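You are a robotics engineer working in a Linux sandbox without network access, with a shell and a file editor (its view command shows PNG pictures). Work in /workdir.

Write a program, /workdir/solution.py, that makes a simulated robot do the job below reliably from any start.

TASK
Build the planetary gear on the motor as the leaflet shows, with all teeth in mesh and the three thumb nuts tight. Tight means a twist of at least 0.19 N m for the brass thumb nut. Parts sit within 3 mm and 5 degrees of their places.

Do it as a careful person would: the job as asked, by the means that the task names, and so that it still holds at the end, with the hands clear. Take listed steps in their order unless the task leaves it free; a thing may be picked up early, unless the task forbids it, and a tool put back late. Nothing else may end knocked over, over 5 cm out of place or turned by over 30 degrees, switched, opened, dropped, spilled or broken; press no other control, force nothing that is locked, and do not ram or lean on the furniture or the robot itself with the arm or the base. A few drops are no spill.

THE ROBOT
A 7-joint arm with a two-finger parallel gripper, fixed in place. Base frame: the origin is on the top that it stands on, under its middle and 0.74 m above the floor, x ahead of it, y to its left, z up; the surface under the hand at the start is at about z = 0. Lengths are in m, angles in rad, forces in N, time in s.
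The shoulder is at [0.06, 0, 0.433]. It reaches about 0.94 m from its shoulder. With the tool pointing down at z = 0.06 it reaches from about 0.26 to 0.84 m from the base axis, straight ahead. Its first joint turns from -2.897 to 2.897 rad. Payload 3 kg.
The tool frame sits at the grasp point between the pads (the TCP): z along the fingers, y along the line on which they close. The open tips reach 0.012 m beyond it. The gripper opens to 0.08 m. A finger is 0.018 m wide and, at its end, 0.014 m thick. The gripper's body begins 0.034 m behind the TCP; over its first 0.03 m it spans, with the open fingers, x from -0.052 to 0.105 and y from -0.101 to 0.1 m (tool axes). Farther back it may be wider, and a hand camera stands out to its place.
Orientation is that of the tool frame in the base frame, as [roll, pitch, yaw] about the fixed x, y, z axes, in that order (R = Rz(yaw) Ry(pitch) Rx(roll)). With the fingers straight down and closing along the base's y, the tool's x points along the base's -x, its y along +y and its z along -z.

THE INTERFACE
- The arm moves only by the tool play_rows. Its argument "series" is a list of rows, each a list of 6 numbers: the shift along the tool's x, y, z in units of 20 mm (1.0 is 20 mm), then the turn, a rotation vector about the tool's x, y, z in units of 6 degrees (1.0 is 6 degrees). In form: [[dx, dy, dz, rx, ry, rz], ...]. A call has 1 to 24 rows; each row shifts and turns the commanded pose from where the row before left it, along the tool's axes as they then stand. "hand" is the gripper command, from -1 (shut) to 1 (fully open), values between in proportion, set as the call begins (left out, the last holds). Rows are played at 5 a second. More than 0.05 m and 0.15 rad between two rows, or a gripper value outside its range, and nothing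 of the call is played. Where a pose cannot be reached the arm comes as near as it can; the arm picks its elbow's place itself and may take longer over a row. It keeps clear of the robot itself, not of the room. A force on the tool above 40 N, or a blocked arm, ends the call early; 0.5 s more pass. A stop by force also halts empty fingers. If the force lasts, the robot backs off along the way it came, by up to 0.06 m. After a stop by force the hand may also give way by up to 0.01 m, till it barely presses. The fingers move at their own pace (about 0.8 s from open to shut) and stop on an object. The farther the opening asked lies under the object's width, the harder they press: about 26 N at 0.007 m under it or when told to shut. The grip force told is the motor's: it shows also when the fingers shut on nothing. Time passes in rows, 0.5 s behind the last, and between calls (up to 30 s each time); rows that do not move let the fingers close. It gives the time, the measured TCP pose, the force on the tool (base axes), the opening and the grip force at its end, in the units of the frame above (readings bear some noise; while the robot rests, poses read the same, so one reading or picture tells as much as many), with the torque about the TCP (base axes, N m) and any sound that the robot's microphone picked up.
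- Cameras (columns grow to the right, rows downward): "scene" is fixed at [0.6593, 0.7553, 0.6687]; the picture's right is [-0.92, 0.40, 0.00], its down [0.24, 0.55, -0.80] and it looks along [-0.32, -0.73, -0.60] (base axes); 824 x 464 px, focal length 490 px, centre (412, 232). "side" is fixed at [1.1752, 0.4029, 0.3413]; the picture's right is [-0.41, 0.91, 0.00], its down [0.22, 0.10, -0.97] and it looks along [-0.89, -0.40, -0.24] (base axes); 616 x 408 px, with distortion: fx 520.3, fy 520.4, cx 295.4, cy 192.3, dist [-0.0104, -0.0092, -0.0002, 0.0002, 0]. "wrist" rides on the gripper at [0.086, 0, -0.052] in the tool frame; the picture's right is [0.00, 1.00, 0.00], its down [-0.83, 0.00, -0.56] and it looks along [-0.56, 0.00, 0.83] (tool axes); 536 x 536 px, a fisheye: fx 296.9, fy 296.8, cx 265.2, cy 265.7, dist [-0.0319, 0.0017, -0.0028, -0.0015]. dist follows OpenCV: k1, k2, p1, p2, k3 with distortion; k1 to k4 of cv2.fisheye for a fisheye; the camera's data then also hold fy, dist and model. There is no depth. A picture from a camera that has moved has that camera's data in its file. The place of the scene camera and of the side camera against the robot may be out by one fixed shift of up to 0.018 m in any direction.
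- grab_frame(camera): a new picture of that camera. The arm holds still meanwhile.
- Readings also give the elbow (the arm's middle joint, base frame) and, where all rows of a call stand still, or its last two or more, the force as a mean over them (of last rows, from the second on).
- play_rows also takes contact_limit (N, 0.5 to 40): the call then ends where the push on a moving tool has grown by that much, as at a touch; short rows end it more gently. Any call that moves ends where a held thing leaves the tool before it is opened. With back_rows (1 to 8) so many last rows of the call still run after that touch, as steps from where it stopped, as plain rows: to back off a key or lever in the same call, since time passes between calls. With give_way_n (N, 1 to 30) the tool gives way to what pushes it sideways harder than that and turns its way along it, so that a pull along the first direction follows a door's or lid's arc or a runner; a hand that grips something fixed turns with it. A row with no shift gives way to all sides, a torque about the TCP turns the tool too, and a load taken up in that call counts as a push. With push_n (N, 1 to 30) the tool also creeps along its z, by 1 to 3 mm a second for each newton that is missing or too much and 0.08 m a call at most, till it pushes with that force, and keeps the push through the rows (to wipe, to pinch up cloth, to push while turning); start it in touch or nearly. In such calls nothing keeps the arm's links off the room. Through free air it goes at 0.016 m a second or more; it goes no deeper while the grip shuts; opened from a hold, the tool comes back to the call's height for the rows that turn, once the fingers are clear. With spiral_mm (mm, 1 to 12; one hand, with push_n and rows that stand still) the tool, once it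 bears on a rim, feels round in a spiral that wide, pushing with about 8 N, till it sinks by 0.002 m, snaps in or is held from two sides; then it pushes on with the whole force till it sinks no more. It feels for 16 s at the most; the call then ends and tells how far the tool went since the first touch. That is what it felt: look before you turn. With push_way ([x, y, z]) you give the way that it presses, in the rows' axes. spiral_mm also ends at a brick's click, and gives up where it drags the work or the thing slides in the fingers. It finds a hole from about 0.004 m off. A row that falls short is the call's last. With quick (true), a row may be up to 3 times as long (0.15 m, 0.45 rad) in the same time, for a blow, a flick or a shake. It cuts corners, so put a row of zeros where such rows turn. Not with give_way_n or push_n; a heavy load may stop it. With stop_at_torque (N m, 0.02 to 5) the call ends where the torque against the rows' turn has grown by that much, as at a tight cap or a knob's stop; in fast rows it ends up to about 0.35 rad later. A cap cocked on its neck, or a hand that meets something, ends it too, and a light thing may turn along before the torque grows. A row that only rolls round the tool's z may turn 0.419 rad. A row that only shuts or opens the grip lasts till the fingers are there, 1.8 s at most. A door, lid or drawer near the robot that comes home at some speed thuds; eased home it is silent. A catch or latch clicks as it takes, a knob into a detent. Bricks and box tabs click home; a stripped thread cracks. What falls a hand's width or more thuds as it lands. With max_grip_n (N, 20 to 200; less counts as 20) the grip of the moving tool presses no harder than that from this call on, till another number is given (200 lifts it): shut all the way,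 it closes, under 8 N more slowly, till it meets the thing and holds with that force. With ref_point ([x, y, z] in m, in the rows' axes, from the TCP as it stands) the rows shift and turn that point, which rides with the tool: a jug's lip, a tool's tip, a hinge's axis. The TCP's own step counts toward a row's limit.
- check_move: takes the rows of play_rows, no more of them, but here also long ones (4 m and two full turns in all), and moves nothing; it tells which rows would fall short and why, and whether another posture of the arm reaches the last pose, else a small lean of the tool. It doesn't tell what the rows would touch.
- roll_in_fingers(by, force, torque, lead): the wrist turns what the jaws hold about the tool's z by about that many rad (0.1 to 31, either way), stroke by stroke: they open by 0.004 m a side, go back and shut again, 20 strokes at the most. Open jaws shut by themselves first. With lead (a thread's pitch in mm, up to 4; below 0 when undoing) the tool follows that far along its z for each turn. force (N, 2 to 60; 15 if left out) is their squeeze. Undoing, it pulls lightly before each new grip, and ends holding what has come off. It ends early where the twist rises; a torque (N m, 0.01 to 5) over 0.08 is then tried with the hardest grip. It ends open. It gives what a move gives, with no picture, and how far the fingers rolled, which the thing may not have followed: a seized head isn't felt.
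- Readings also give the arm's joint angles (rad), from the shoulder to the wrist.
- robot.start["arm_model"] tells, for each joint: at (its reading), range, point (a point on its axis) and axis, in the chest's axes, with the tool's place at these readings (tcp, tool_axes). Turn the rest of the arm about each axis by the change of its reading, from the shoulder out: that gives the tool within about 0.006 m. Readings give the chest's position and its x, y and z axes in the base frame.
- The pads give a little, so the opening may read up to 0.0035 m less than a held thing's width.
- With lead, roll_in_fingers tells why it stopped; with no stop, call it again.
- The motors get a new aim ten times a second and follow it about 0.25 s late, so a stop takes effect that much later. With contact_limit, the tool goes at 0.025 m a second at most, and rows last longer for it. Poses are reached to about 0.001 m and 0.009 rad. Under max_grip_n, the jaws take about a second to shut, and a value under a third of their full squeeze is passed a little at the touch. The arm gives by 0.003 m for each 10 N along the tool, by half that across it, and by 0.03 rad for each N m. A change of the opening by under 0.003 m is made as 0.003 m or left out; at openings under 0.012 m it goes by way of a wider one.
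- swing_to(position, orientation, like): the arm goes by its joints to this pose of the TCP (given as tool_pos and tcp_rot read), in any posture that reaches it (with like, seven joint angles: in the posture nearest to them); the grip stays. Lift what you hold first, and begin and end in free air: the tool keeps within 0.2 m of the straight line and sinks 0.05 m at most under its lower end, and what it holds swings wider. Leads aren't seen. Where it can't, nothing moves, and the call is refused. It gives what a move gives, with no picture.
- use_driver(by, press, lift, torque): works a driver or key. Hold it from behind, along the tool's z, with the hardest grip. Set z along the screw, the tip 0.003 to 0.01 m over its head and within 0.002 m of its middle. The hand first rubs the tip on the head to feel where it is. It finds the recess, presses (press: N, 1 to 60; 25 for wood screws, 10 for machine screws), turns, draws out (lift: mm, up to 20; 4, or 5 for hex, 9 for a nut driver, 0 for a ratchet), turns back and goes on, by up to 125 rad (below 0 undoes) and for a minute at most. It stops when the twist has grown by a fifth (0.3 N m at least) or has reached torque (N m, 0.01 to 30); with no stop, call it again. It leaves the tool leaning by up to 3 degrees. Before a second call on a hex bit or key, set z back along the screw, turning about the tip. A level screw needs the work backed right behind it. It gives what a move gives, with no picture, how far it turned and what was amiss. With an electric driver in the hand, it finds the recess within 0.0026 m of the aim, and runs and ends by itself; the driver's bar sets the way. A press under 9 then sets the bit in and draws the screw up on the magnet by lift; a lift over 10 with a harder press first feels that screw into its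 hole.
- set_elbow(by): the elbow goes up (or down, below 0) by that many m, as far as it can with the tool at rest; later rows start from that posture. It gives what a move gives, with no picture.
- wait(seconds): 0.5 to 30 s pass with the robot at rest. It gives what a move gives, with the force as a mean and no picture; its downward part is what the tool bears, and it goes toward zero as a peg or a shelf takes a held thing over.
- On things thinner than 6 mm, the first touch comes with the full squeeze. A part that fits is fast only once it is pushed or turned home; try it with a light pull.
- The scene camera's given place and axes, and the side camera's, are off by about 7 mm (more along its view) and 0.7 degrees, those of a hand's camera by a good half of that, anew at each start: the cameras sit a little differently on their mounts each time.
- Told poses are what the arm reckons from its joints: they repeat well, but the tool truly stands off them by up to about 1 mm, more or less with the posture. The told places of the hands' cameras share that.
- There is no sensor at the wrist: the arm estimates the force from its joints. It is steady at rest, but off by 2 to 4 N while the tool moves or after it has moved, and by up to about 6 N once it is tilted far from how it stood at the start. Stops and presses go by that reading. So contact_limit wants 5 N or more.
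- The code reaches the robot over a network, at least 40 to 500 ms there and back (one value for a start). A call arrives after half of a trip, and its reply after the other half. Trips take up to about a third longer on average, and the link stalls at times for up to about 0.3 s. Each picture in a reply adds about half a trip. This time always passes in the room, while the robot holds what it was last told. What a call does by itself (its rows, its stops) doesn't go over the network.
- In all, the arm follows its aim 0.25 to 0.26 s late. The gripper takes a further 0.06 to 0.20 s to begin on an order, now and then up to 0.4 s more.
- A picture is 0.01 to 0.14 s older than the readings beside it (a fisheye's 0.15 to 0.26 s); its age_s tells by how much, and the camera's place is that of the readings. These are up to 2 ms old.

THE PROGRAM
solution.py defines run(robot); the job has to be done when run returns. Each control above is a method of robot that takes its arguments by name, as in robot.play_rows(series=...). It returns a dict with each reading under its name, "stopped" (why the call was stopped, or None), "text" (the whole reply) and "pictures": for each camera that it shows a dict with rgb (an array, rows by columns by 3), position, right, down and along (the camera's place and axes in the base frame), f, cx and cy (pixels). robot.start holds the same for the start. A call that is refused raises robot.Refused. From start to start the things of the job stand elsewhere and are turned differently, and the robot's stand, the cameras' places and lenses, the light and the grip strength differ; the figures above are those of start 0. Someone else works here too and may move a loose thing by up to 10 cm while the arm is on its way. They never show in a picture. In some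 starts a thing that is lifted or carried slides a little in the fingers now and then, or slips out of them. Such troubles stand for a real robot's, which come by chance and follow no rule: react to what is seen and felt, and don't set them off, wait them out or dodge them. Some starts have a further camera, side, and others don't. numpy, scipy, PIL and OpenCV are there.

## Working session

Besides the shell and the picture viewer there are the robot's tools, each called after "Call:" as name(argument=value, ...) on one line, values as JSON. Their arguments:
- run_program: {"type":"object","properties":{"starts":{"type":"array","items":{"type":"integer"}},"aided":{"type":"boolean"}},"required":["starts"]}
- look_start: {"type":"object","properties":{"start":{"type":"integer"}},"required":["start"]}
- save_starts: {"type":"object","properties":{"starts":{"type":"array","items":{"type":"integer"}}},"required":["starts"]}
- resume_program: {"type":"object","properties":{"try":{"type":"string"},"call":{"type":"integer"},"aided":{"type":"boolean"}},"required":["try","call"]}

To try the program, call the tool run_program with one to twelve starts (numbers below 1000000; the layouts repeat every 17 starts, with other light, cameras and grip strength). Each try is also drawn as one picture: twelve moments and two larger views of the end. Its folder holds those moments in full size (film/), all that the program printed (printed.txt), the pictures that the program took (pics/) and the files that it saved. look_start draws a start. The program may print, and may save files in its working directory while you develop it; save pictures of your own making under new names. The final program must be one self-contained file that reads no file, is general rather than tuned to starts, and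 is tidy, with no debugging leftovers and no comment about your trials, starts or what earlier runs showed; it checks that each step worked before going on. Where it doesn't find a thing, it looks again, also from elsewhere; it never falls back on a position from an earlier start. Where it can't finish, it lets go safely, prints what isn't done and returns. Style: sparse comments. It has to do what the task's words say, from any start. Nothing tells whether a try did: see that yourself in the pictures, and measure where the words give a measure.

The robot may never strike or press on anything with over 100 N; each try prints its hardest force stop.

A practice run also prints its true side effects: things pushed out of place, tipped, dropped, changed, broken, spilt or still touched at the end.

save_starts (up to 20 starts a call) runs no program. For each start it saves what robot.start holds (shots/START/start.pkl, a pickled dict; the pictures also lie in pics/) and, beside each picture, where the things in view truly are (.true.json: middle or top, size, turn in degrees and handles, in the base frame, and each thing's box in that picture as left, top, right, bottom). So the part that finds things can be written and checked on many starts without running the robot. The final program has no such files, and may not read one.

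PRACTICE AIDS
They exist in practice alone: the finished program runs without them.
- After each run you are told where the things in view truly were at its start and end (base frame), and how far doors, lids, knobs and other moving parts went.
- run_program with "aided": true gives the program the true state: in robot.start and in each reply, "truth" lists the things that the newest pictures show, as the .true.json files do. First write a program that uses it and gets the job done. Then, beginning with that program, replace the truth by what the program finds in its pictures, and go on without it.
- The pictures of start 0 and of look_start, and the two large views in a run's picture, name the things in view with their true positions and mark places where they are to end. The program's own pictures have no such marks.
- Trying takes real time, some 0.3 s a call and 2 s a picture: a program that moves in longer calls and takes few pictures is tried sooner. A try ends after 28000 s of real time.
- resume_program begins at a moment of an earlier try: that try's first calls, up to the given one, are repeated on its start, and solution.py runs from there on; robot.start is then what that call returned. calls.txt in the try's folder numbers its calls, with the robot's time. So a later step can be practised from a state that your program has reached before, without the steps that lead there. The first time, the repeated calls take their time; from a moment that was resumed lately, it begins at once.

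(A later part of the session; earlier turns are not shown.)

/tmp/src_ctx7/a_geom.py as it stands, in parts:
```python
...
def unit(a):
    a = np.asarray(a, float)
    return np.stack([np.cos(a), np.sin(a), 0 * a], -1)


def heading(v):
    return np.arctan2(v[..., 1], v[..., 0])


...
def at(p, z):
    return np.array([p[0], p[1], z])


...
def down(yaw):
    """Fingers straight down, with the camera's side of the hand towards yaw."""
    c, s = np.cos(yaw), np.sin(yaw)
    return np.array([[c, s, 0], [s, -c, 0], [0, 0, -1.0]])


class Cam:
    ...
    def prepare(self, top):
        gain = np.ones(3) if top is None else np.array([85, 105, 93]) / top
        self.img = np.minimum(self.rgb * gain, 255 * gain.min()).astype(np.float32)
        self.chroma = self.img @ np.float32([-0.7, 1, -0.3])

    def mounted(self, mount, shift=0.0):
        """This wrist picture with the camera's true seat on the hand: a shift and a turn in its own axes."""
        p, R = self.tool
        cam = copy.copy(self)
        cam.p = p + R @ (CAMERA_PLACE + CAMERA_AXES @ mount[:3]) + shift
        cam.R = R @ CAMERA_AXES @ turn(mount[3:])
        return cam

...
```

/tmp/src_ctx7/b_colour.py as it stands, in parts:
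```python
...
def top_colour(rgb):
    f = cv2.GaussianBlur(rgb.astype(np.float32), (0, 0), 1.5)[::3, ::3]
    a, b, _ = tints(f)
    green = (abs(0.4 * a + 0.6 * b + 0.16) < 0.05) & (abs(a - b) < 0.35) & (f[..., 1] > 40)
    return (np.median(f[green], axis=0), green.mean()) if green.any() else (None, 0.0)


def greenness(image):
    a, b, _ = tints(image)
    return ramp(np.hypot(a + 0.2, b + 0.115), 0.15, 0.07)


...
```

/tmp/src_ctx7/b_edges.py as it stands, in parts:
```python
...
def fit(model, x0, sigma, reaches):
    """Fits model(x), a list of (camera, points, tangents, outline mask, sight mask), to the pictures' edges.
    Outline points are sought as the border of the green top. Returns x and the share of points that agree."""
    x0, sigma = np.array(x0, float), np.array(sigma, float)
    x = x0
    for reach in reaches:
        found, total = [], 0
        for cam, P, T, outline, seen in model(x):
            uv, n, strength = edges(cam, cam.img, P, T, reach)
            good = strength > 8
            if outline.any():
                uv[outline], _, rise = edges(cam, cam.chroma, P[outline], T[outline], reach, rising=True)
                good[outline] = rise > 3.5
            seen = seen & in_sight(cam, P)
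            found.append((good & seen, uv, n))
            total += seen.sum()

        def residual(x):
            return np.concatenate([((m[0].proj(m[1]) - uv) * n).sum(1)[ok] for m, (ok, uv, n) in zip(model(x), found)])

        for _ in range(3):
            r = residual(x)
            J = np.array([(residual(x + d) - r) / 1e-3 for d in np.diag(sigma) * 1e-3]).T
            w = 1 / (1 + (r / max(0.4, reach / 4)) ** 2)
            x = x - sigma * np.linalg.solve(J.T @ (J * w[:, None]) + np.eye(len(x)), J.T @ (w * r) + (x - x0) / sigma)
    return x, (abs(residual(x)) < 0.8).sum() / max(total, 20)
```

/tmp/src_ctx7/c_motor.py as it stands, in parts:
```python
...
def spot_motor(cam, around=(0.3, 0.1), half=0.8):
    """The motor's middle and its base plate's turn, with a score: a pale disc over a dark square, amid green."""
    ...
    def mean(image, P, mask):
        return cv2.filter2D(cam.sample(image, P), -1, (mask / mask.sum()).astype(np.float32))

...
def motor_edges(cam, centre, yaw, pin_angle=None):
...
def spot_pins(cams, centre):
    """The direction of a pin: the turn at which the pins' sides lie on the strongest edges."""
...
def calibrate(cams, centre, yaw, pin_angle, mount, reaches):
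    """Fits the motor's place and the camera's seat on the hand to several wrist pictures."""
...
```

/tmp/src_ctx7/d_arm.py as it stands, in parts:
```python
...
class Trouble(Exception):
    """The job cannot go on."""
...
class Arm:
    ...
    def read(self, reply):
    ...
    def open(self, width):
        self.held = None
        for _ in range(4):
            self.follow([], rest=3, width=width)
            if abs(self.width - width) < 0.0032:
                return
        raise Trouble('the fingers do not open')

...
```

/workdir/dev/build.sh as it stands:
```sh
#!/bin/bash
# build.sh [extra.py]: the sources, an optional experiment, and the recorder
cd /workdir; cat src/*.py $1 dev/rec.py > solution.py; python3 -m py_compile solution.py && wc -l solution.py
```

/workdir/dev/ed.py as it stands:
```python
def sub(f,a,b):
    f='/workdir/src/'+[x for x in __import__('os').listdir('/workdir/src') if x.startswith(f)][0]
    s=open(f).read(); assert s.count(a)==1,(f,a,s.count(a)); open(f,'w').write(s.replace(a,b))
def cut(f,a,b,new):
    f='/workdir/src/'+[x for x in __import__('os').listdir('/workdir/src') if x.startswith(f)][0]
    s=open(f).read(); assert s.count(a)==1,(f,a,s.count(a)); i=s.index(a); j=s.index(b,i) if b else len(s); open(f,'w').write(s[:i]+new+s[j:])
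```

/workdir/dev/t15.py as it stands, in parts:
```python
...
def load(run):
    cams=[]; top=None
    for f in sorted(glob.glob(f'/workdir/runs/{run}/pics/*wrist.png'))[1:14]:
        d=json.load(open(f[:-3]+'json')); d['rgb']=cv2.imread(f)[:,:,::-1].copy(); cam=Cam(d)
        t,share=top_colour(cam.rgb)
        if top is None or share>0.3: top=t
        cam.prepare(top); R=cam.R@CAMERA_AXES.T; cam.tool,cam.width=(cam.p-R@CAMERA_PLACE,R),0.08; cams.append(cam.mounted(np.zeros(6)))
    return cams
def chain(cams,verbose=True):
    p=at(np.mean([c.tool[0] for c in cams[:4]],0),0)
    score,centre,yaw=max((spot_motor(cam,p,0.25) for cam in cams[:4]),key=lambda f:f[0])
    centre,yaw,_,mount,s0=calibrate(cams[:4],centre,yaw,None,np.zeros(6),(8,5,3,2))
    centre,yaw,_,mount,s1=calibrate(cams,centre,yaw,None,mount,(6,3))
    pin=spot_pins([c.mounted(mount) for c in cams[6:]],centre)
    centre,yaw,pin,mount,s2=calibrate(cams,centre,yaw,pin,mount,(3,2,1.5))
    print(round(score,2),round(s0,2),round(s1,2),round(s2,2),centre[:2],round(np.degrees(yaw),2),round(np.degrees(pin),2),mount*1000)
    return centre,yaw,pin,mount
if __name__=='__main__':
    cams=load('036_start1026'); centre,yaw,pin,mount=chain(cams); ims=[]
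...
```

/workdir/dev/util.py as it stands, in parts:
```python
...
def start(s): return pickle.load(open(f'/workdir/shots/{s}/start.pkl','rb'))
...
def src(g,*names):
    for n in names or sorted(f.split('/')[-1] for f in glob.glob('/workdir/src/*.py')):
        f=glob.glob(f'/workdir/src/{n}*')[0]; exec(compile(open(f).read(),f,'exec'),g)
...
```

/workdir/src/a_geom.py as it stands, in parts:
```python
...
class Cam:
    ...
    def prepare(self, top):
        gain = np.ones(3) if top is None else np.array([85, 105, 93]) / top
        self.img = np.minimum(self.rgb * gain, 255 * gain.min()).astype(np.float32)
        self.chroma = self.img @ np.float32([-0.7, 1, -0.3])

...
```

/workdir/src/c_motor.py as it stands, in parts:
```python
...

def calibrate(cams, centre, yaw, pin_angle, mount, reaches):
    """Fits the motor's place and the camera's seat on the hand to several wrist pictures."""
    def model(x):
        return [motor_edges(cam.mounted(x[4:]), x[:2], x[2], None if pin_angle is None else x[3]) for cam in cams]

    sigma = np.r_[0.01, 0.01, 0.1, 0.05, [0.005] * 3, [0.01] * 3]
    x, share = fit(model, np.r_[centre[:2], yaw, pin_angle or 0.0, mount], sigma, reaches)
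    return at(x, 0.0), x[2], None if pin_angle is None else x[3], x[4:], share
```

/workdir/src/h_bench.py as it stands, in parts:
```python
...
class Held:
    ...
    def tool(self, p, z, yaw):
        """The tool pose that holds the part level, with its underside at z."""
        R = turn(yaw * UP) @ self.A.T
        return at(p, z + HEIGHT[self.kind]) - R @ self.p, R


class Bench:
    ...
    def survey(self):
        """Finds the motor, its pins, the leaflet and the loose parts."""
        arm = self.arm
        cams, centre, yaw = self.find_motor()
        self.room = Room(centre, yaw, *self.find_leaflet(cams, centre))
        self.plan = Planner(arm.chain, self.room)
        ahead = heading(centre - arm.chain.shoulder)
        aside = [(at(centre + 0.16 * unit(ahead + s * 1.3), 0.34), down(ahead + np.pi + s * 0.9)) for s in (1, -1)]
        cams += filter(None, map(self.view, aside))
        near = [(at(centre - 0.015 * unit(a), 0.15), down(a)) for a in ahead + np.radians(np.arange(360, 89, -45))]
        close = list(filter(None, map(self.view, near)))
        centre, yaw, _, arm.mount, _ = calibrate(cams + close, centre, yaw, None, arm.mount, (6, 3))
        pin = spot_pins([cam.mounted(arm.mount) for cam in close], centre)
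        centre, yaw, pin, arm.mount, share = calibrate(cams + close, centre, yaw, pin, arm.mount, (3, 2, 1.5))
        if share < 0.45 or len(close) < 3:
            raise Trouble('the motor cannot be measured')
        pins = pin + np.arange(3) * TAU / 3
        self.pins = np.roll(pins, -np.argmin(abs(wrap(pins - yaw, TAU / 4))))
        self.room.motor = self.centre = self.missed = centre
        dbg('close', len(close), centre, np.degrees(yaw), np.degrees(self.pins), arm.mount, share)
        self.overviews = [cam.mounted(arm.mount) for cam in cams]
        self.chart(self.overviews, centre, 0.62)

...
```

View /tmp/m.png

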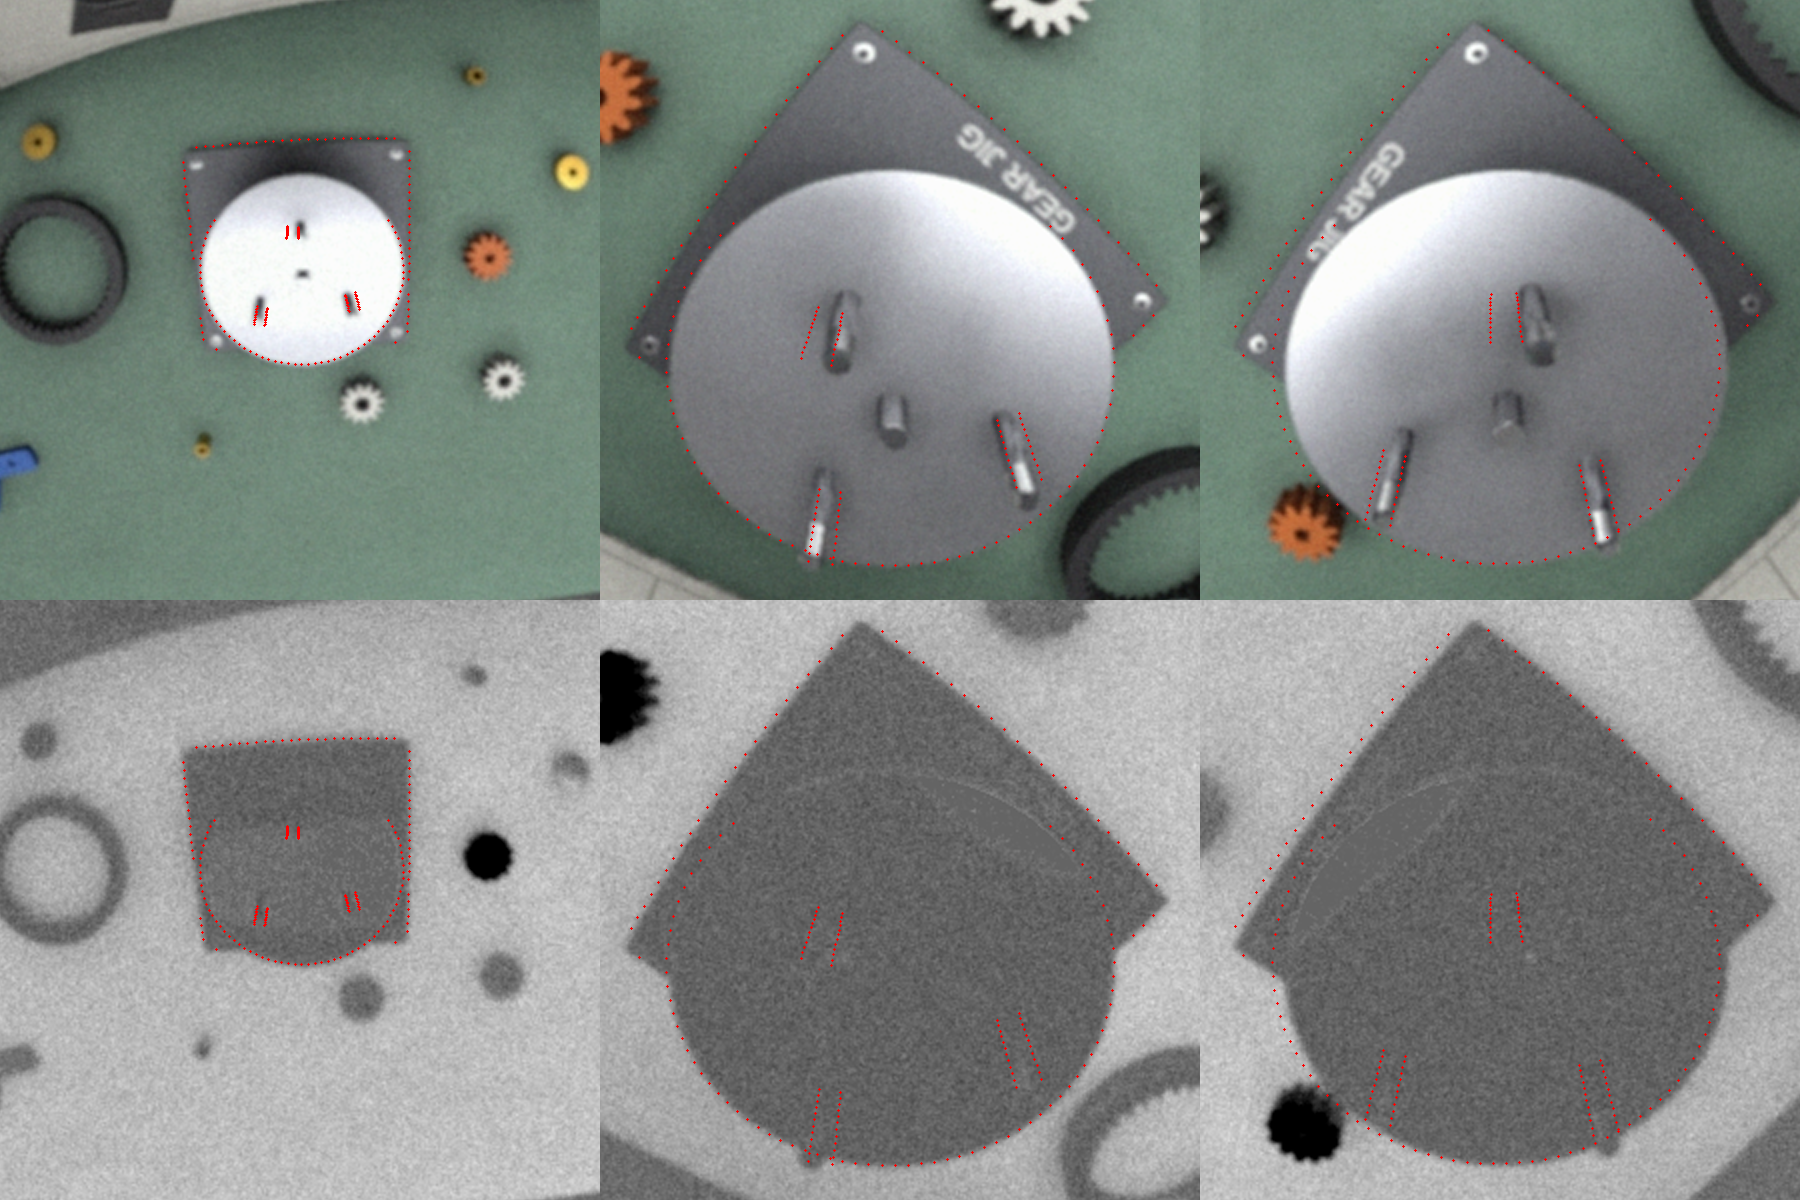

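```bash
cd /workdir/dev; cat > t16.py <<'E'
import t15
from t15 import *
g=t15.g
def variant(cams,sig,r1,r2,thr):
    s=open('/workdir/src/b_edges.py').read().replace('rise > 3.5',f'rise > {thr}'); exec(s,g)
    for c in cams:
        c.chroma=c.img@np.float32([-0.7,1,-0.3])
        if sig: c.chroma=cv2.GaussianBlur(c.chroma,(0,0),sig)
    p=at(np.mean([c.tool[0] for c in cams[:4]],0),0)
    score,centre,yaw=max((spot_motor(cam,p,0.25) for cam in cams[:4]),key=lambda f:f[0])
    centre,yaw,_,mount,s0=calibrate(cams[:4],centre,yaw,None,np.zeros(6),r1)
    centre,yaw,_,mount,s1=calibrate(cams,centre,yaw,None,mount,r2)
    pin=spot_pins([c.mounted(mount) for c in cams[6:]],centre)
    centre,yaw,pin,mount,s2=calibrate(cams,centre,yaw,pin,mount,(3,2,1.5))
    print(' ',sig,r2,thr,'|',round(s0,2),round(s1,2),round(s2,2),(centre[:2]*1000).round(2),round(np.degrees(yaw),2),round(np.degrees(pin),2),(mount*1000).round(2),flush=True)
if __name__=='__main__':
  for run in sys.argv[1:]:
    cams=load(run); print(run)
    for v in ((0,(8,5,3,2),(6,3),3.5),(0,(8,5,3,2),(14,10,6,3),3.5),(1.0,(8,5,3,2),(6,3),2.5),(1.0,(8,5,3,2),(14,10,6,3),2.5),(1.4,(8,5,3,2),(14,10,6,3),2.0)): variant(cams,*v)
E
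time python3 t16.py 036_start1026 036_start1025 036_start1016
```

```text
036_start1026
  0 (6, 3) 3.5 | 0.53 0.33 0.36 [371.35 265.47] 44.71 21.53 [  1.15   1.72  -4.18   6.82 -10.38   5.32]
  0 (14, 10, 6, 3) 3.5 | 0.53 0.45 0.51 [370.39 266.69] 45.13 15.42 [-1.89  1.55 -4.81  4.73 -3.27  7.52]
  1.0 (6, 3) 2.5 | 0.63 0.51 0.56 [370.42 266.72] 45.13 15.44 [-1.96  1.3  -4.87  3.36 -2.66  7.17]
  1.0 (14, 10, 6, 3) 2.5 | 0.63 0.53 0.56 [370.41 266.72] 45.15 15.45 [-2.01  1.34 -4.84  3.59 -2.4   7.15]
  1.4 (14, 10, 6, 3) 2.0 | 0.65 0.57 0.58 [370.41 266.73] 45.13 15.45 [-2.04  1.32 -4.81  3.43 -2.21  7.02]
036_start1025
  0 (6, 3) 3.5 | 0.61 0.6 0.7 [229.92 407.46] 45.02 14.97 [ -4.64  -1.16  -0.11 -11.24  -3.03  -1.59]
  0 (14, 10, 6, 3) 3.5 | 0.61 0.6 0.7 [229.92 407.46] 45.02 14.97 [ -4.64  -1.17  -0.11 -11.28  -3.03  -1.57]
  1.0 (6, 3) 2.5 | 0.69 0.71 0.76 [229.91 407.46] 45.04 14.98 [ -4.64  -1.11  -0.16 -11.19  -3.11  -1.74]
  1.0 (14, 10, 6, 3) 2.5 | 0.69 0.71 0.76 [229.91 407.45] 45.05 14.98 [ -4.64  -1.12  -0.16 -11.2   -3.09  -1.75]
  1.4 (14, 10, 6, 3) 2.0 | 0.69 0.73 0.77 [229.91 407.46] 45.05 14.98 [ -4.64  -1.13  -0.16 -11.32  -3.07  -1.81]
036_start1016
  0 (6, 3) 3.5 | 0.55 0.52 0.58 [ 89.39 477.96] 45.0 14.81 [ 0.06 -3.93  0.31  2.92  1.62 -6.84]
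  0 (14, 10, 6, 3) 3.5 | 0.55 0.53 0.58 [ 89.4  477.96] 44.99 14.82 [ 0.04 -3.93  0.3   2.9   1.75 -6.93]
  1.0 (6, 3) 2.5 | 0.68 0.6 0.61 [ 89.38 477.97] 44.96 14.85 [ 0.1  -3.74  0.31  3.69  1.55 -7.49]
  1.0 (14, 10, 6, 3) 2.5 | 0.68 0.6 0.61 [ 89.38 477.97] 44.95 14.84 [ 0.1  -3.74  0.31  3.72  1.55 -7.42]
  1.4 (14, 10, 6, 3) 2.0 | 0.72 0.62 0.62 [ 89.38 477.98] 44.95 14.86 [ 0.1  -3.69  0.34  3.96  1.62 -7.54]
real	2m2.062s
user	2m1.445s
sys	0m0.709s
```

```bash
cd /workdir/dev; cat > /tmp/e.py <<'E'
from ed import *
sub('a_',"self.chroma = self.img @ np.float32([-0.7, 1, -0.3])","self.chroma = cv2.GaussianBlur(self.img @ np.float32([-0.7, 1, -0.3]), (0, 0), 1.2)")
sub('b_e','rise > 3.5','rise > 2.2')
sub('h_','None, arm.mount, (6, 3))','None, arm.mount, (14, 10, 6, 3))')
E
PYTHONPATH=.:$PYTHONPATH python3 /tmp/e.py; grep -n chroma ../src/*.py | cut -c1-140; sed -i 's/None,mount,(6,3))/None,mount,(14,10,6,3))/' t15.py; cat > t17.py <<'E'
import t15
from t15 import *
for run in sys.argv[1:]:
    cams=load(run); centre,yaw,pin,mount=chain(cams)
    for c in cams:
        cam=c.mounted(mount)
        x,s=fit(lambda x:[motor_edges(c.mounted(mount,np.r_[x[:3]]),centre,yaw+x[3],pin+x[3])],np.zeros(4),[.002,.002,.002,.02],(4,2,1.5))
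        print('   ',(x[:3]*1000).round(2),round(np.degrees(x[3]),2),round(s,2),round(np.degrees(heading(c.tool[1][:,0]))))
E
python3 t17.py 036_start1026 036_start1016 036_start1025
```

```text
../src/a_geom.py:71:        self.chroma = cv2.GaussianBlur(self.img @ np.float32([-0.7, 1, -0.3]), (0, 0), 1.2)
../src/b_edges.py:56:                uv[outline], _, rise = edges(cam, cam.chroma, P[outline], T[outline], reach, rising=True)
0.7 0.65 0.55 0.57 [0.3704 0.2667] 45.12 15.44 [-2.0406  1.2977 -4.84    3.3766 -2.2402  7.108 ]
    [-1.73  1.72 -1.75] 0.01 0.73 132
    [-1.23  1.51 -0.57] 0.05 0.75 -138
    [-0.93  2.22  0.38] -0.06 0.68 -48
    [-1.43  2.47 -0.31] -0.23 0.73 42
    [-1.45  1.2  -0.94] 0.0 0.74 -88
    [-1.    1.18  0.33] -0.09 0.76 169
    [ 0.05 -0.32 -0.02] -0.22 0.73 40
    [-0.01 -0.02  0.32] 0.16 0.63 -5
    [ 0.03 -0.32 -0.02] -0.13 0.74 -50
    [ 0.2  -0.18  0.04] -0.1 0.65 -95
    [0.2  0.02 0.06] -0.09 0.8 -140
    [ 0.13 -0.01 -0.35] 0.01 0.76 175
    [ 0.04 -0.12 -0.16] -0.04 0.76 130
0.7 0.71 0.61 0.62 [0.0894 0.478 ] 44.97 14.85 [ 0.107  -3.7049  0.3245  3.8581  1.5587 -7.5837]
    [2.37 0.27 0.38] 0.11 0.81 178
    [ 1.03  0.35 -0.04] 0.04 0.84 -93
    [ 1.3  -0.97 -0.2 ] -0.04 0.79 -2
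    [ 2.33 -1.3  -0.51] 0.12 0.68 87
    [ 1.41 -0.   -0.75] -0.0 0.82 -41
    [ 0.75 -0.05 -0.98] -0.17 0.63 -145
    [-0.19  0.13  0.03] 0.04 0.76 87
    [-0.21 -0.17  0.01] 0.13 0.8 42
    [-0.3  -0.37 -0.03] -0.15 0.64 -3
    [ 0.09  0.   -0.12] 0.19 0.86 -48
    [-0.33  0.06  0.04] -0.07 0.71 -93
    [-0.12 -0.02  0.16] -0.0 0.84 -138
    [-0.21  0.02  0.15] 0.05 0.85 177
0.71 0.7 0.72 0.77 [0.2299 0.4075] 45.05 14.98 [ -4.6407  -1.1322  -0.1806 -11.2881  -3.1     -1.76  ]
    [ 0.41 -0.03 -0.76] 0.07 0.83 160
    [-0.01  0.28 -0.29] -0.07 0.78 -110
    [-0.    0.26 -0.63] 0.0 0.75 -20
    [ 0.08 -0.13 -0.93] 0.13 0.76 70
    [ 0.3  -0.21 -0.63] 0.06 0.8 -61
    [-0.13  0.05 -0.34] -0.04 0.77 -164
    [-0.1  -0.32 -0.03] -0.11 0.77 67
    [-0.1  -0.08 -0.13] -0.01 0.78 22
    [ 0.08  0.03 -0.03] -0.07 0.72 -23
    [ 0.21 -0.22  0.16] 0.02 0.78 -68
    [-0.13  0.02 -0.02] -0.07 0.75 -112
    [ 0.03 -0.02 -0.01] -0.02 0.81 -158
    [-0.07  0.02  0.06] -0.03 0.75 158
```

```bash
cd /workdir/dev; cat > t18.py <<'E'
import t15
from t15 import *
def cal2(cams, centre, yaw, pin_angle, mount, reaches):
    def model(x):
        return [motor_edges(cam.mounted(x[4:10], x[10:] * (cam.p[2] > 0.3)), x[:2], x[2], None if pin_angle is None else x[3]) for cam in cams]
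    sigma = np.r_[0.01, 0.01, 0.1, 0.05, [0.005] * 3, [0.01] * 3, 0.001, 0.001, 0.0003]
    x, share = fit(model, np.r_[centre[:2], yaw, pin_angle or 0.0, mount, 0, 0, 0], sigma, reaches)
    return at(x, 0.0), x[2], None if pin_angle is None else x[3], x[4:10], share, x[10:]
for run in sys.argv[1:]:
    cams=load(run); print(run,end=' '); centre,yaw,pin,mount=chain(cams)
    c2,y2,p2,m2,s2,sh=cal2(cams,centre,yaw,pin,mount,(5,3,2,1.5))
    print('      ',round(s2,2),((c2-centre)[:2]*1000).round(2),round(np.degrees(y2),2),round(np.degrees(p2),2),((m2-mount)*1000).round(2),(sh*1000).round(2),flush=True)
E
(python3 t18.py 036_start10{15,16,17,18,19,20} > /tmp/a.txt & python3 t18.py 036_start10{21,22,23,24,25,26} > /tmp/b.txt; wait); cat /tmp/a.txt /tmp/b.txt | sed 's/  */ /g'
```

```text
036_start1015 0.75 0.69 0.74 0.77 [0.1753 0.4512] -0.03 59.9 [-1.6363 -3.1061 -9.1795 7.4246 3.2811 -1.9299]
 0.79 [0.12 0.04] -0.03 59.87 [-0.02 0.12 0.03 0.64 0.01 0.1 ] [0.5 0.14 0.01]
036_start1016 0.7 0.71 0.61 0.62 [0.0894 0.478 ] 44.97 14.85 [ 0.107 -3.7049 0.3245 3.8581 1.5587 -7.5837]
 0.77 [0.14 0. ] 45.08 15.08 [-0.59 -0.56 -0.16 -3.04 4.03 -0.74] [ 1.9 -0.37 -0.01]
036_start1017 0.74 0.69 0.74 0.78 [ 0.4515 -0.1751] 0.03 89.92 [ 0.8389 3.2872 -3.5084 -3.2172 7.2413 -0.5527]
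 0.79 [-0.04 0.02] 0.02 89.9 [-0.01 -0.04 -0. -0.19 0.03 -0.02] [-0.14 0.05 -0.23]
036_start1018 0.7 0.59 0.66 0.73 [0.4063 0.2286] 45.0 14.91 [ 3.105 -0.2481 5.7078 -2.5798 4.995 -4.6467]
 0.73 [-0.03 -0.03] 44.99 14.94 [-0.02 -0.06 -0.02 -0.41 0.13 -0.07] [-0.11 -0.22 -0.19]
036_start1019 0.71 0.7 0.75 0.79 [0.4007 0.2744] 0.02 89.9 [ 1.6384 2.2408 2.9566 -3.0806 2.4745 6.4087]
 0.79 [ 0.01 -0.01] 0.01 89.91 [-0.01 -0.02 -0.02 -0.13 0.06 -0.03] [ 0.05 -0.05 -0.13]
036_start1020 0.78 0.71 0.76 0.79 [0.4076 0.0185] 45.01 75.08 [ -1.8996 6.9082 -10.5233 -0.4683 0.5439 -3.4026]
 0.79 [-0.03 -0.01] 45.03 75.09 [ 0. -0.04 -0.02 -0.23 0.06 -0.09] [-0.16 -0.07 -0.21]
036_start1021 0.71 0.67 0.76 0.81 [0.3713 0.2664] 45.05 14.93 [-1.1525 -0.9404 -1.5824 -1.6013 9.8973 -4.0386]
 0.81 [ 0.01 -0.03] 45.08 14.96 [-0.05 -0.05 0.01 -0.27 0.32 -0.16] [ 0.06 -0.2 0.01]
036_start1022 0.73 0.65 0.76 0.81 [0.3709 0.3365] 44.98 14.91 [-0.1101 -0.5934 -1.5901 -3.0107 1.4869 -3.8149]
 0.81 [-0. 0.] 44.98 14.91 [-0. -0.01 -0.01 -0.05 -0. -0.02] [-0.02 0.01 -0.09]
036_start1023 0.73 0.68 0.72 0.76 [0.229 0.4054] 44.99 14.92 [ 3.6308 2.4291 3.1845 -2.7575 1.0338 4.2457]
 0.77 [-0.02 0.01] 44.99 14.9 [ 0.03 -0.01 -0.01 -0.09 -0.14 0.04] [-0.11 0.06 -0.15]
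036_start1024 0.71 0.66 0.72 0.76 [0.4419 0.1935] 45.02 14.89 [ 1.2448 -0.6491 8.0609 -2.602 -3.5285 2.2968]
 0.77 [-0.1 -0.04] 45.0 14.89 [ 0.02 -0.11 -0.03 -0.48 -0.22 0.41] [-0.46 -0.23 -0.15]
036_start1025 0.71 0.7 0.72 0.77 [0.2299 0.4075] 45.05 14.98 [ -4.6407 -1.1322 -0.1806 -11.2881 -3.1 -1.76 ]
 0.76 [0.01 0.02] 45.03 14.95 [ 0.04 0. 0.01 0. -0.26 0.22] [ 0.02 0.12 -0.16]
036_start1026 0.7 0.65 0.55 0.57 [0.3704 0.2667] 45.12 15.44 [-2.0406 1.2977 -4.84 3.3766 -2.2402 7.108 ]
 0.72 [-0.03 0.16] 44.94 15.08 [ 0.74 0.29 0.09 1.36 -4.4 1.66] [-1.45 2.1 -0.2 ]
```

```bash
cd /workdir/dev; cat > /tmp/e.py <<'E'
from ed import *
cut('c_','def calibrate(',None,'''def calibrate(cams, centre, yaw, pin_angle, mount, reaches):
    """Fits the motor's place and the camera's seat on the hand to several wrist pictures.
    High up, the arm may stand off its told pose otherwise than near the motor."""
    def model(x):
        return [motor_edges(cam.mounted(x[4:10], x[10:] * (cam.p[2] > 0.3)), x[:2], x[2], None if pin_angle is None else x[3])
                for cam in cams]

    sigma = np.r_[0.01, 0.01, 0.1, 0.05, [0.005] * 3, [0.01] * 3, 0.001, 0.001, 0.0003]
    x, share = fit(model, np.r_[centre[:2], yaw, pin_angle or 0.0, mount, 0, 0, 0], sigma, reaches)
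    return at(x, 0.0), x[2], None if pin_angle is None else x[3], x[4:10], share
''')
cut('h_','        near = [(at(centre - 0.015','        pins = pin + np','''        close = []
        for first, enough in ((360, 0.6), (338, 0.45)):
            near = [(at(centre - 0.015 * unit(a), 0.15), down(a)) for a in ahead + np.radians(np.arange(first, 89, -45))]
            close += filter(None, map(self.view, near))
            centre, yaw, _, arm.mount, _ = calibrate(cams + close, centre, yaw, None, arm.mount, (14, 10, 6, 3))
            pin = spot_pins([cam.mounted(arm.mount) for cam in close], centre)
            centre, yaw, pin, arm.mount, share = calibrate(cams + close, centre, yaw, pin, arm.mount, (4, 3, 2, 1.5))
            if share > enough and len(close) > 2:
                break
        else:
            raise Trouble('the motor cannot be measured')
''')
E
PYTHONPATH=.:$PYTHONPATH python3 /tmp/e.py; sed -i 's/pin,mount,(3,2,1.5))/pin,mount,(4,3,2,1.5))/' t15.py; python3 -c "
from t15 import *
for r in ('036_start1026','036_start1016','036_start1020'): chain(load(r))"; ls ../shots | wc -l
```

```text
0.7 0.65 0.7 0.72 [0.3704 0.2669] 44.92 15.07 [-1.2719  1.6172 -4.7314  4.8508 -6.823   8.9281]
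0.7 0.71 0.76 0.77 [0.0895 0.478 ] 45.08 15.08 [-0.4808 -4.284   0.1633  0.7174  5.5579 -8.3112]
0.78 0.71 0.76 0.79 [0.4075 0.0185] 45.02 75.08 [ -1.8943   6.8698 -10.5477  -0.6993   0.5808  -3.4617]
34
```

Call:
save_starts(starts=[3000,3001,3002,3003,3004,3005,3006,3007,3008,3009,3010,3011,3012,3013,3014,3015,3016,3017,3018,3019])

```text
shots/3000: start.pkl, pics/000_scene.true.json, pics/000_wrist.true.json, pics/000_side.true.json
shots/3001: start.pkl, pics/000_scene.true.json, pics/000_wrist.true.json, pics/000_side.true.json
shots/3002: start.pkl, pics/000_scene.true.json, pics/000_wrist.true.json, pics/000_side.true.json
shots/3003: start.pkl, pics/000_scene.true.json, pics/000_wrist.true.json, pics/000_side.true.json
shots/3004: start.pkl, pics/000_scene.true.json, pics/000_wrist.true.json, pics/000_side.true.json
shots/3005: start.pkl, pics/000_scene.true.json, pics/000_wrist.true.json, pics/000_side.true.json
shots/3006: start.pkl, pics/000_scene.true.json, pics/000_wrist.true.json, pics/000_side.true.json
shots/3007: start.pkl, pics/000_scene.true.json, pics/000_wrist.true.json, pics/000_side.true.json
shots/3008: start.pkl, pics/000_scene.true.json, pics/000_wrist.true.json, pics/000_side.true.json
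shots/3009: start.pkl, pics/000_scene.true.json, pics/000_wrist.true.json, pics/000_side.true.json
shots/3010: start.pkl, pics/000_scene.true.json, pics/000_wrist.true.json, pics/000_side.true.json
shots/3011: start.pkl, pics/000_scene.true.json, pics/000_wrist.true.json, pics/000_side.true.json
shots/3012: start.pkl, pics/000_scene.true.json, pics/000_wrist.true.json, pics/000_side.true.json
shots/3013: start.pkl, pics/000_scene.true.json, pics/000_wrist.true.json, pics/000_side.true.json
shots/3014: start.pkl, pics/000_scene.true.json, pics/000_wrist.true.json, pics/000_side.true.json
shots/3015: start.pkl, pics/000_scene.true.json, pics/000_wrist.true.json, pics/000_side.true.json
shots/3016: start.pkl, pics/000_scene.true.json, pics/000_wrist.true.json, pics/000_side.true.json
shots/3017: start.pkl, pics/000_scene.true.json, pics/000_wrist.true.json, pics/000_side.true.json
shots/3018: start.pkl, pics/000_scene.true.json, pics/000_wrist.true.json, pics/000_side.true.json
shots/3019: start.pkl, pics/000_scene.true.json, pics/000_wrist.true.json, pics/000_side.true.json
```

```bash
cd /workdir/dev; cat > t19.py <<'E'
from util import *
g=globals(); dbg=lambda *a: None; src(g)
rows={}
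for f in glob.glob('/workdir/shots/*/pics/000_wrist.png')+glob.glob('/workdir/runs/*/pics/000_wrist.png'):
    d=f.split('/')[3]; s=int(d.split('start')[-1]); ran='runs' in f and d[:3] not in('030','034','035')
    if 'runs' in f and not ran: continue
    if s in rows: rows[s][-1]|=ran; continue
    im=cv2.imread(f)[:,:,::-1].astype(np.float32); top,share=top_colour(im.astype(np.uint8))
    if top is None: print('no top',s); continue
    gain=np.array([85,105,93])/top; n=im*gain; m=greenness(cv2.blur(n.astype(np.float32),(9,9)))>0.9; m=cv2.erode(m.astype(np.uint8),np.ones((9,9)))>0
    ch=(n@[-0.7,1,-0.3]).astype(np.float32); grain=(ch-cv2.blur(ch,(5,5)))[m].std()
    L=im.mean(2); e=lambda s_:np.hypot(*np.gradient(cv2.GaussianBlur(L,(0,0),s_)))[330:450,100:440]
    sharp=np.percentile(e(0.6),99)/np.percentile(e(2.0),99)
    rows[s]=[grain,sharp,top[1],np.log(top[0]/top[2]),np.log(top[1]/np.sqrt(top[0]*top[2])),ran]
for i,name in enumerate(('grain','sharp','light','r/b','g')):
    o=sorted(rows,key=lambda s:rows[s][i]); f=lambda s:f"{s}{'*'*rows[s][-1]}:{rows[s][i]:.2f}"
    print(name,*map(f,o[:7]),'... med %.2f ...'%rows[o[len(o)//2]][i],*map(f,o[-7:]))
print(len(rows),rows[1026])
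for s in range(3000,3020):
    cam=Cam(start(s)['pictures']['scene']); cam.prepare(top_colour(cam.rgb)[0]); sc,p,y=spot_motor(cam); print(s,s%17,round(sc,2),p[:2].round(3),end='; ')
E
python3 t19.py
```

```text
grain 277*:0.38 2*:0.39 3003:0.39 1018*:0.40 262*:0.42 3017:0.42 267*:0.42 ... med 0.66 ... 234*:1.23 210*:1.23 105*:1.30 4:1.33 27:1.34 1025*:1.34 238*:1.56
sharp 29*:1.55 1003*:1.58 1026*:1.62 2*:1.64 251*:1.64 16*:1.66 1008*:1.67 ... med 1.94 ... 37*:2.27 3002:2.31 110*:2.42 1012*:2.47 247*:2.53 1020*:2.59 272*:2.74
light 285*:78.84 241*:85.68 282*:87.58 3014:88.99 30:90.29 238*:92.33 3009:92.69 ... med 113.74 ... 106*:137.97 110*:143.84 239*:145.16 3003:148.55 277*:159.70 274*:161.11 3018:167.65
r/b 246*:-0.26 19:-0.21 4:-0.20 3019:-0.19 1010*:-0.18 42*:-0.18 247*:-0.18 ... med -0.05 ... 36*:0.08 1009*:0.08 3002:0.08 3007:0.08 242*:0.11 9*:0.12 7*:0.21
g 36*:0.12 9*:0.12 3003:0.12 7*:0.12 3006:0.13 113*:0.13 242*:0.13 ... med 0.15 ... 259*:0.17 102*:0.17 1015*:0.17 106*:0.17 0*:0.17 246*:0.17 107*:0.17
135 [np.float32(1.1753918), np.float32(1.6188624), np.float32(122.24579), np.float32(-0.099413745), np.float32(0.131307), True]
3000 8 0.79 [0.404 0.448]; 3001 9 0.81 [ 0.364 -0.036]; 3002 10 0.83 [0.396 0.288]; 3003 11 0.78 [0.42  0.184]; 3004 12 0.81 [0.168 0.456]; 3005 13 0.81 [0.088 0.46 ]; 3006 14 0.82 [ 0.456 -0.172]; 3007 15 0.75 [0.376 0.236]; 3008 16 0.81 [0.404 0.296]; 3009 0 0.78 [0.396 0.012]; 3010 1 0.79 [0.376 0.268]; 3011 2 0.83 [0.368 0.344]; 3012 3 0.8 [0.208 0.388]; 3013 4 0.78 [0.428 0.192]; 3014 5 0.8 [0.228 0.404]; 3015 6 0.78 [0.36  0.272]; 3016 7 0.81 [0.412 0.316]; 3017 8 0.77 [0.388 0.428]; 3018 9 0.8 [ 0.4  -0.04]; 3019 10 0.79 [0.356 0.296]; 
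```

```bash
cd /workdir; dev/build.sh; cat dev/sum.sh
```

```text
1757 solution.py
#!/bin/bash
# sum.sh RUN: how each try ended
for d in /workdir/runs/$(printf %03d $1)_*; do echo "${d##*/}: $(grep -c ===== $d/log.txt) steps, twists $(grep -c '# twist [^0]\|# twist 0\.' $d/log.txt), measured $(grep -c '# measured' $d/log.txt), grips $(grep -c '# grip ' $d/log.txt), strokes $(grep -c '# stroke' $d/log.txt), refused $(grep -c REFUSED $d/log.txt), short $(grep -c 'out of reach' $d/log.txt) $(head -c 200 $d/printed.txt | tr '\n' ' ')"; done
```

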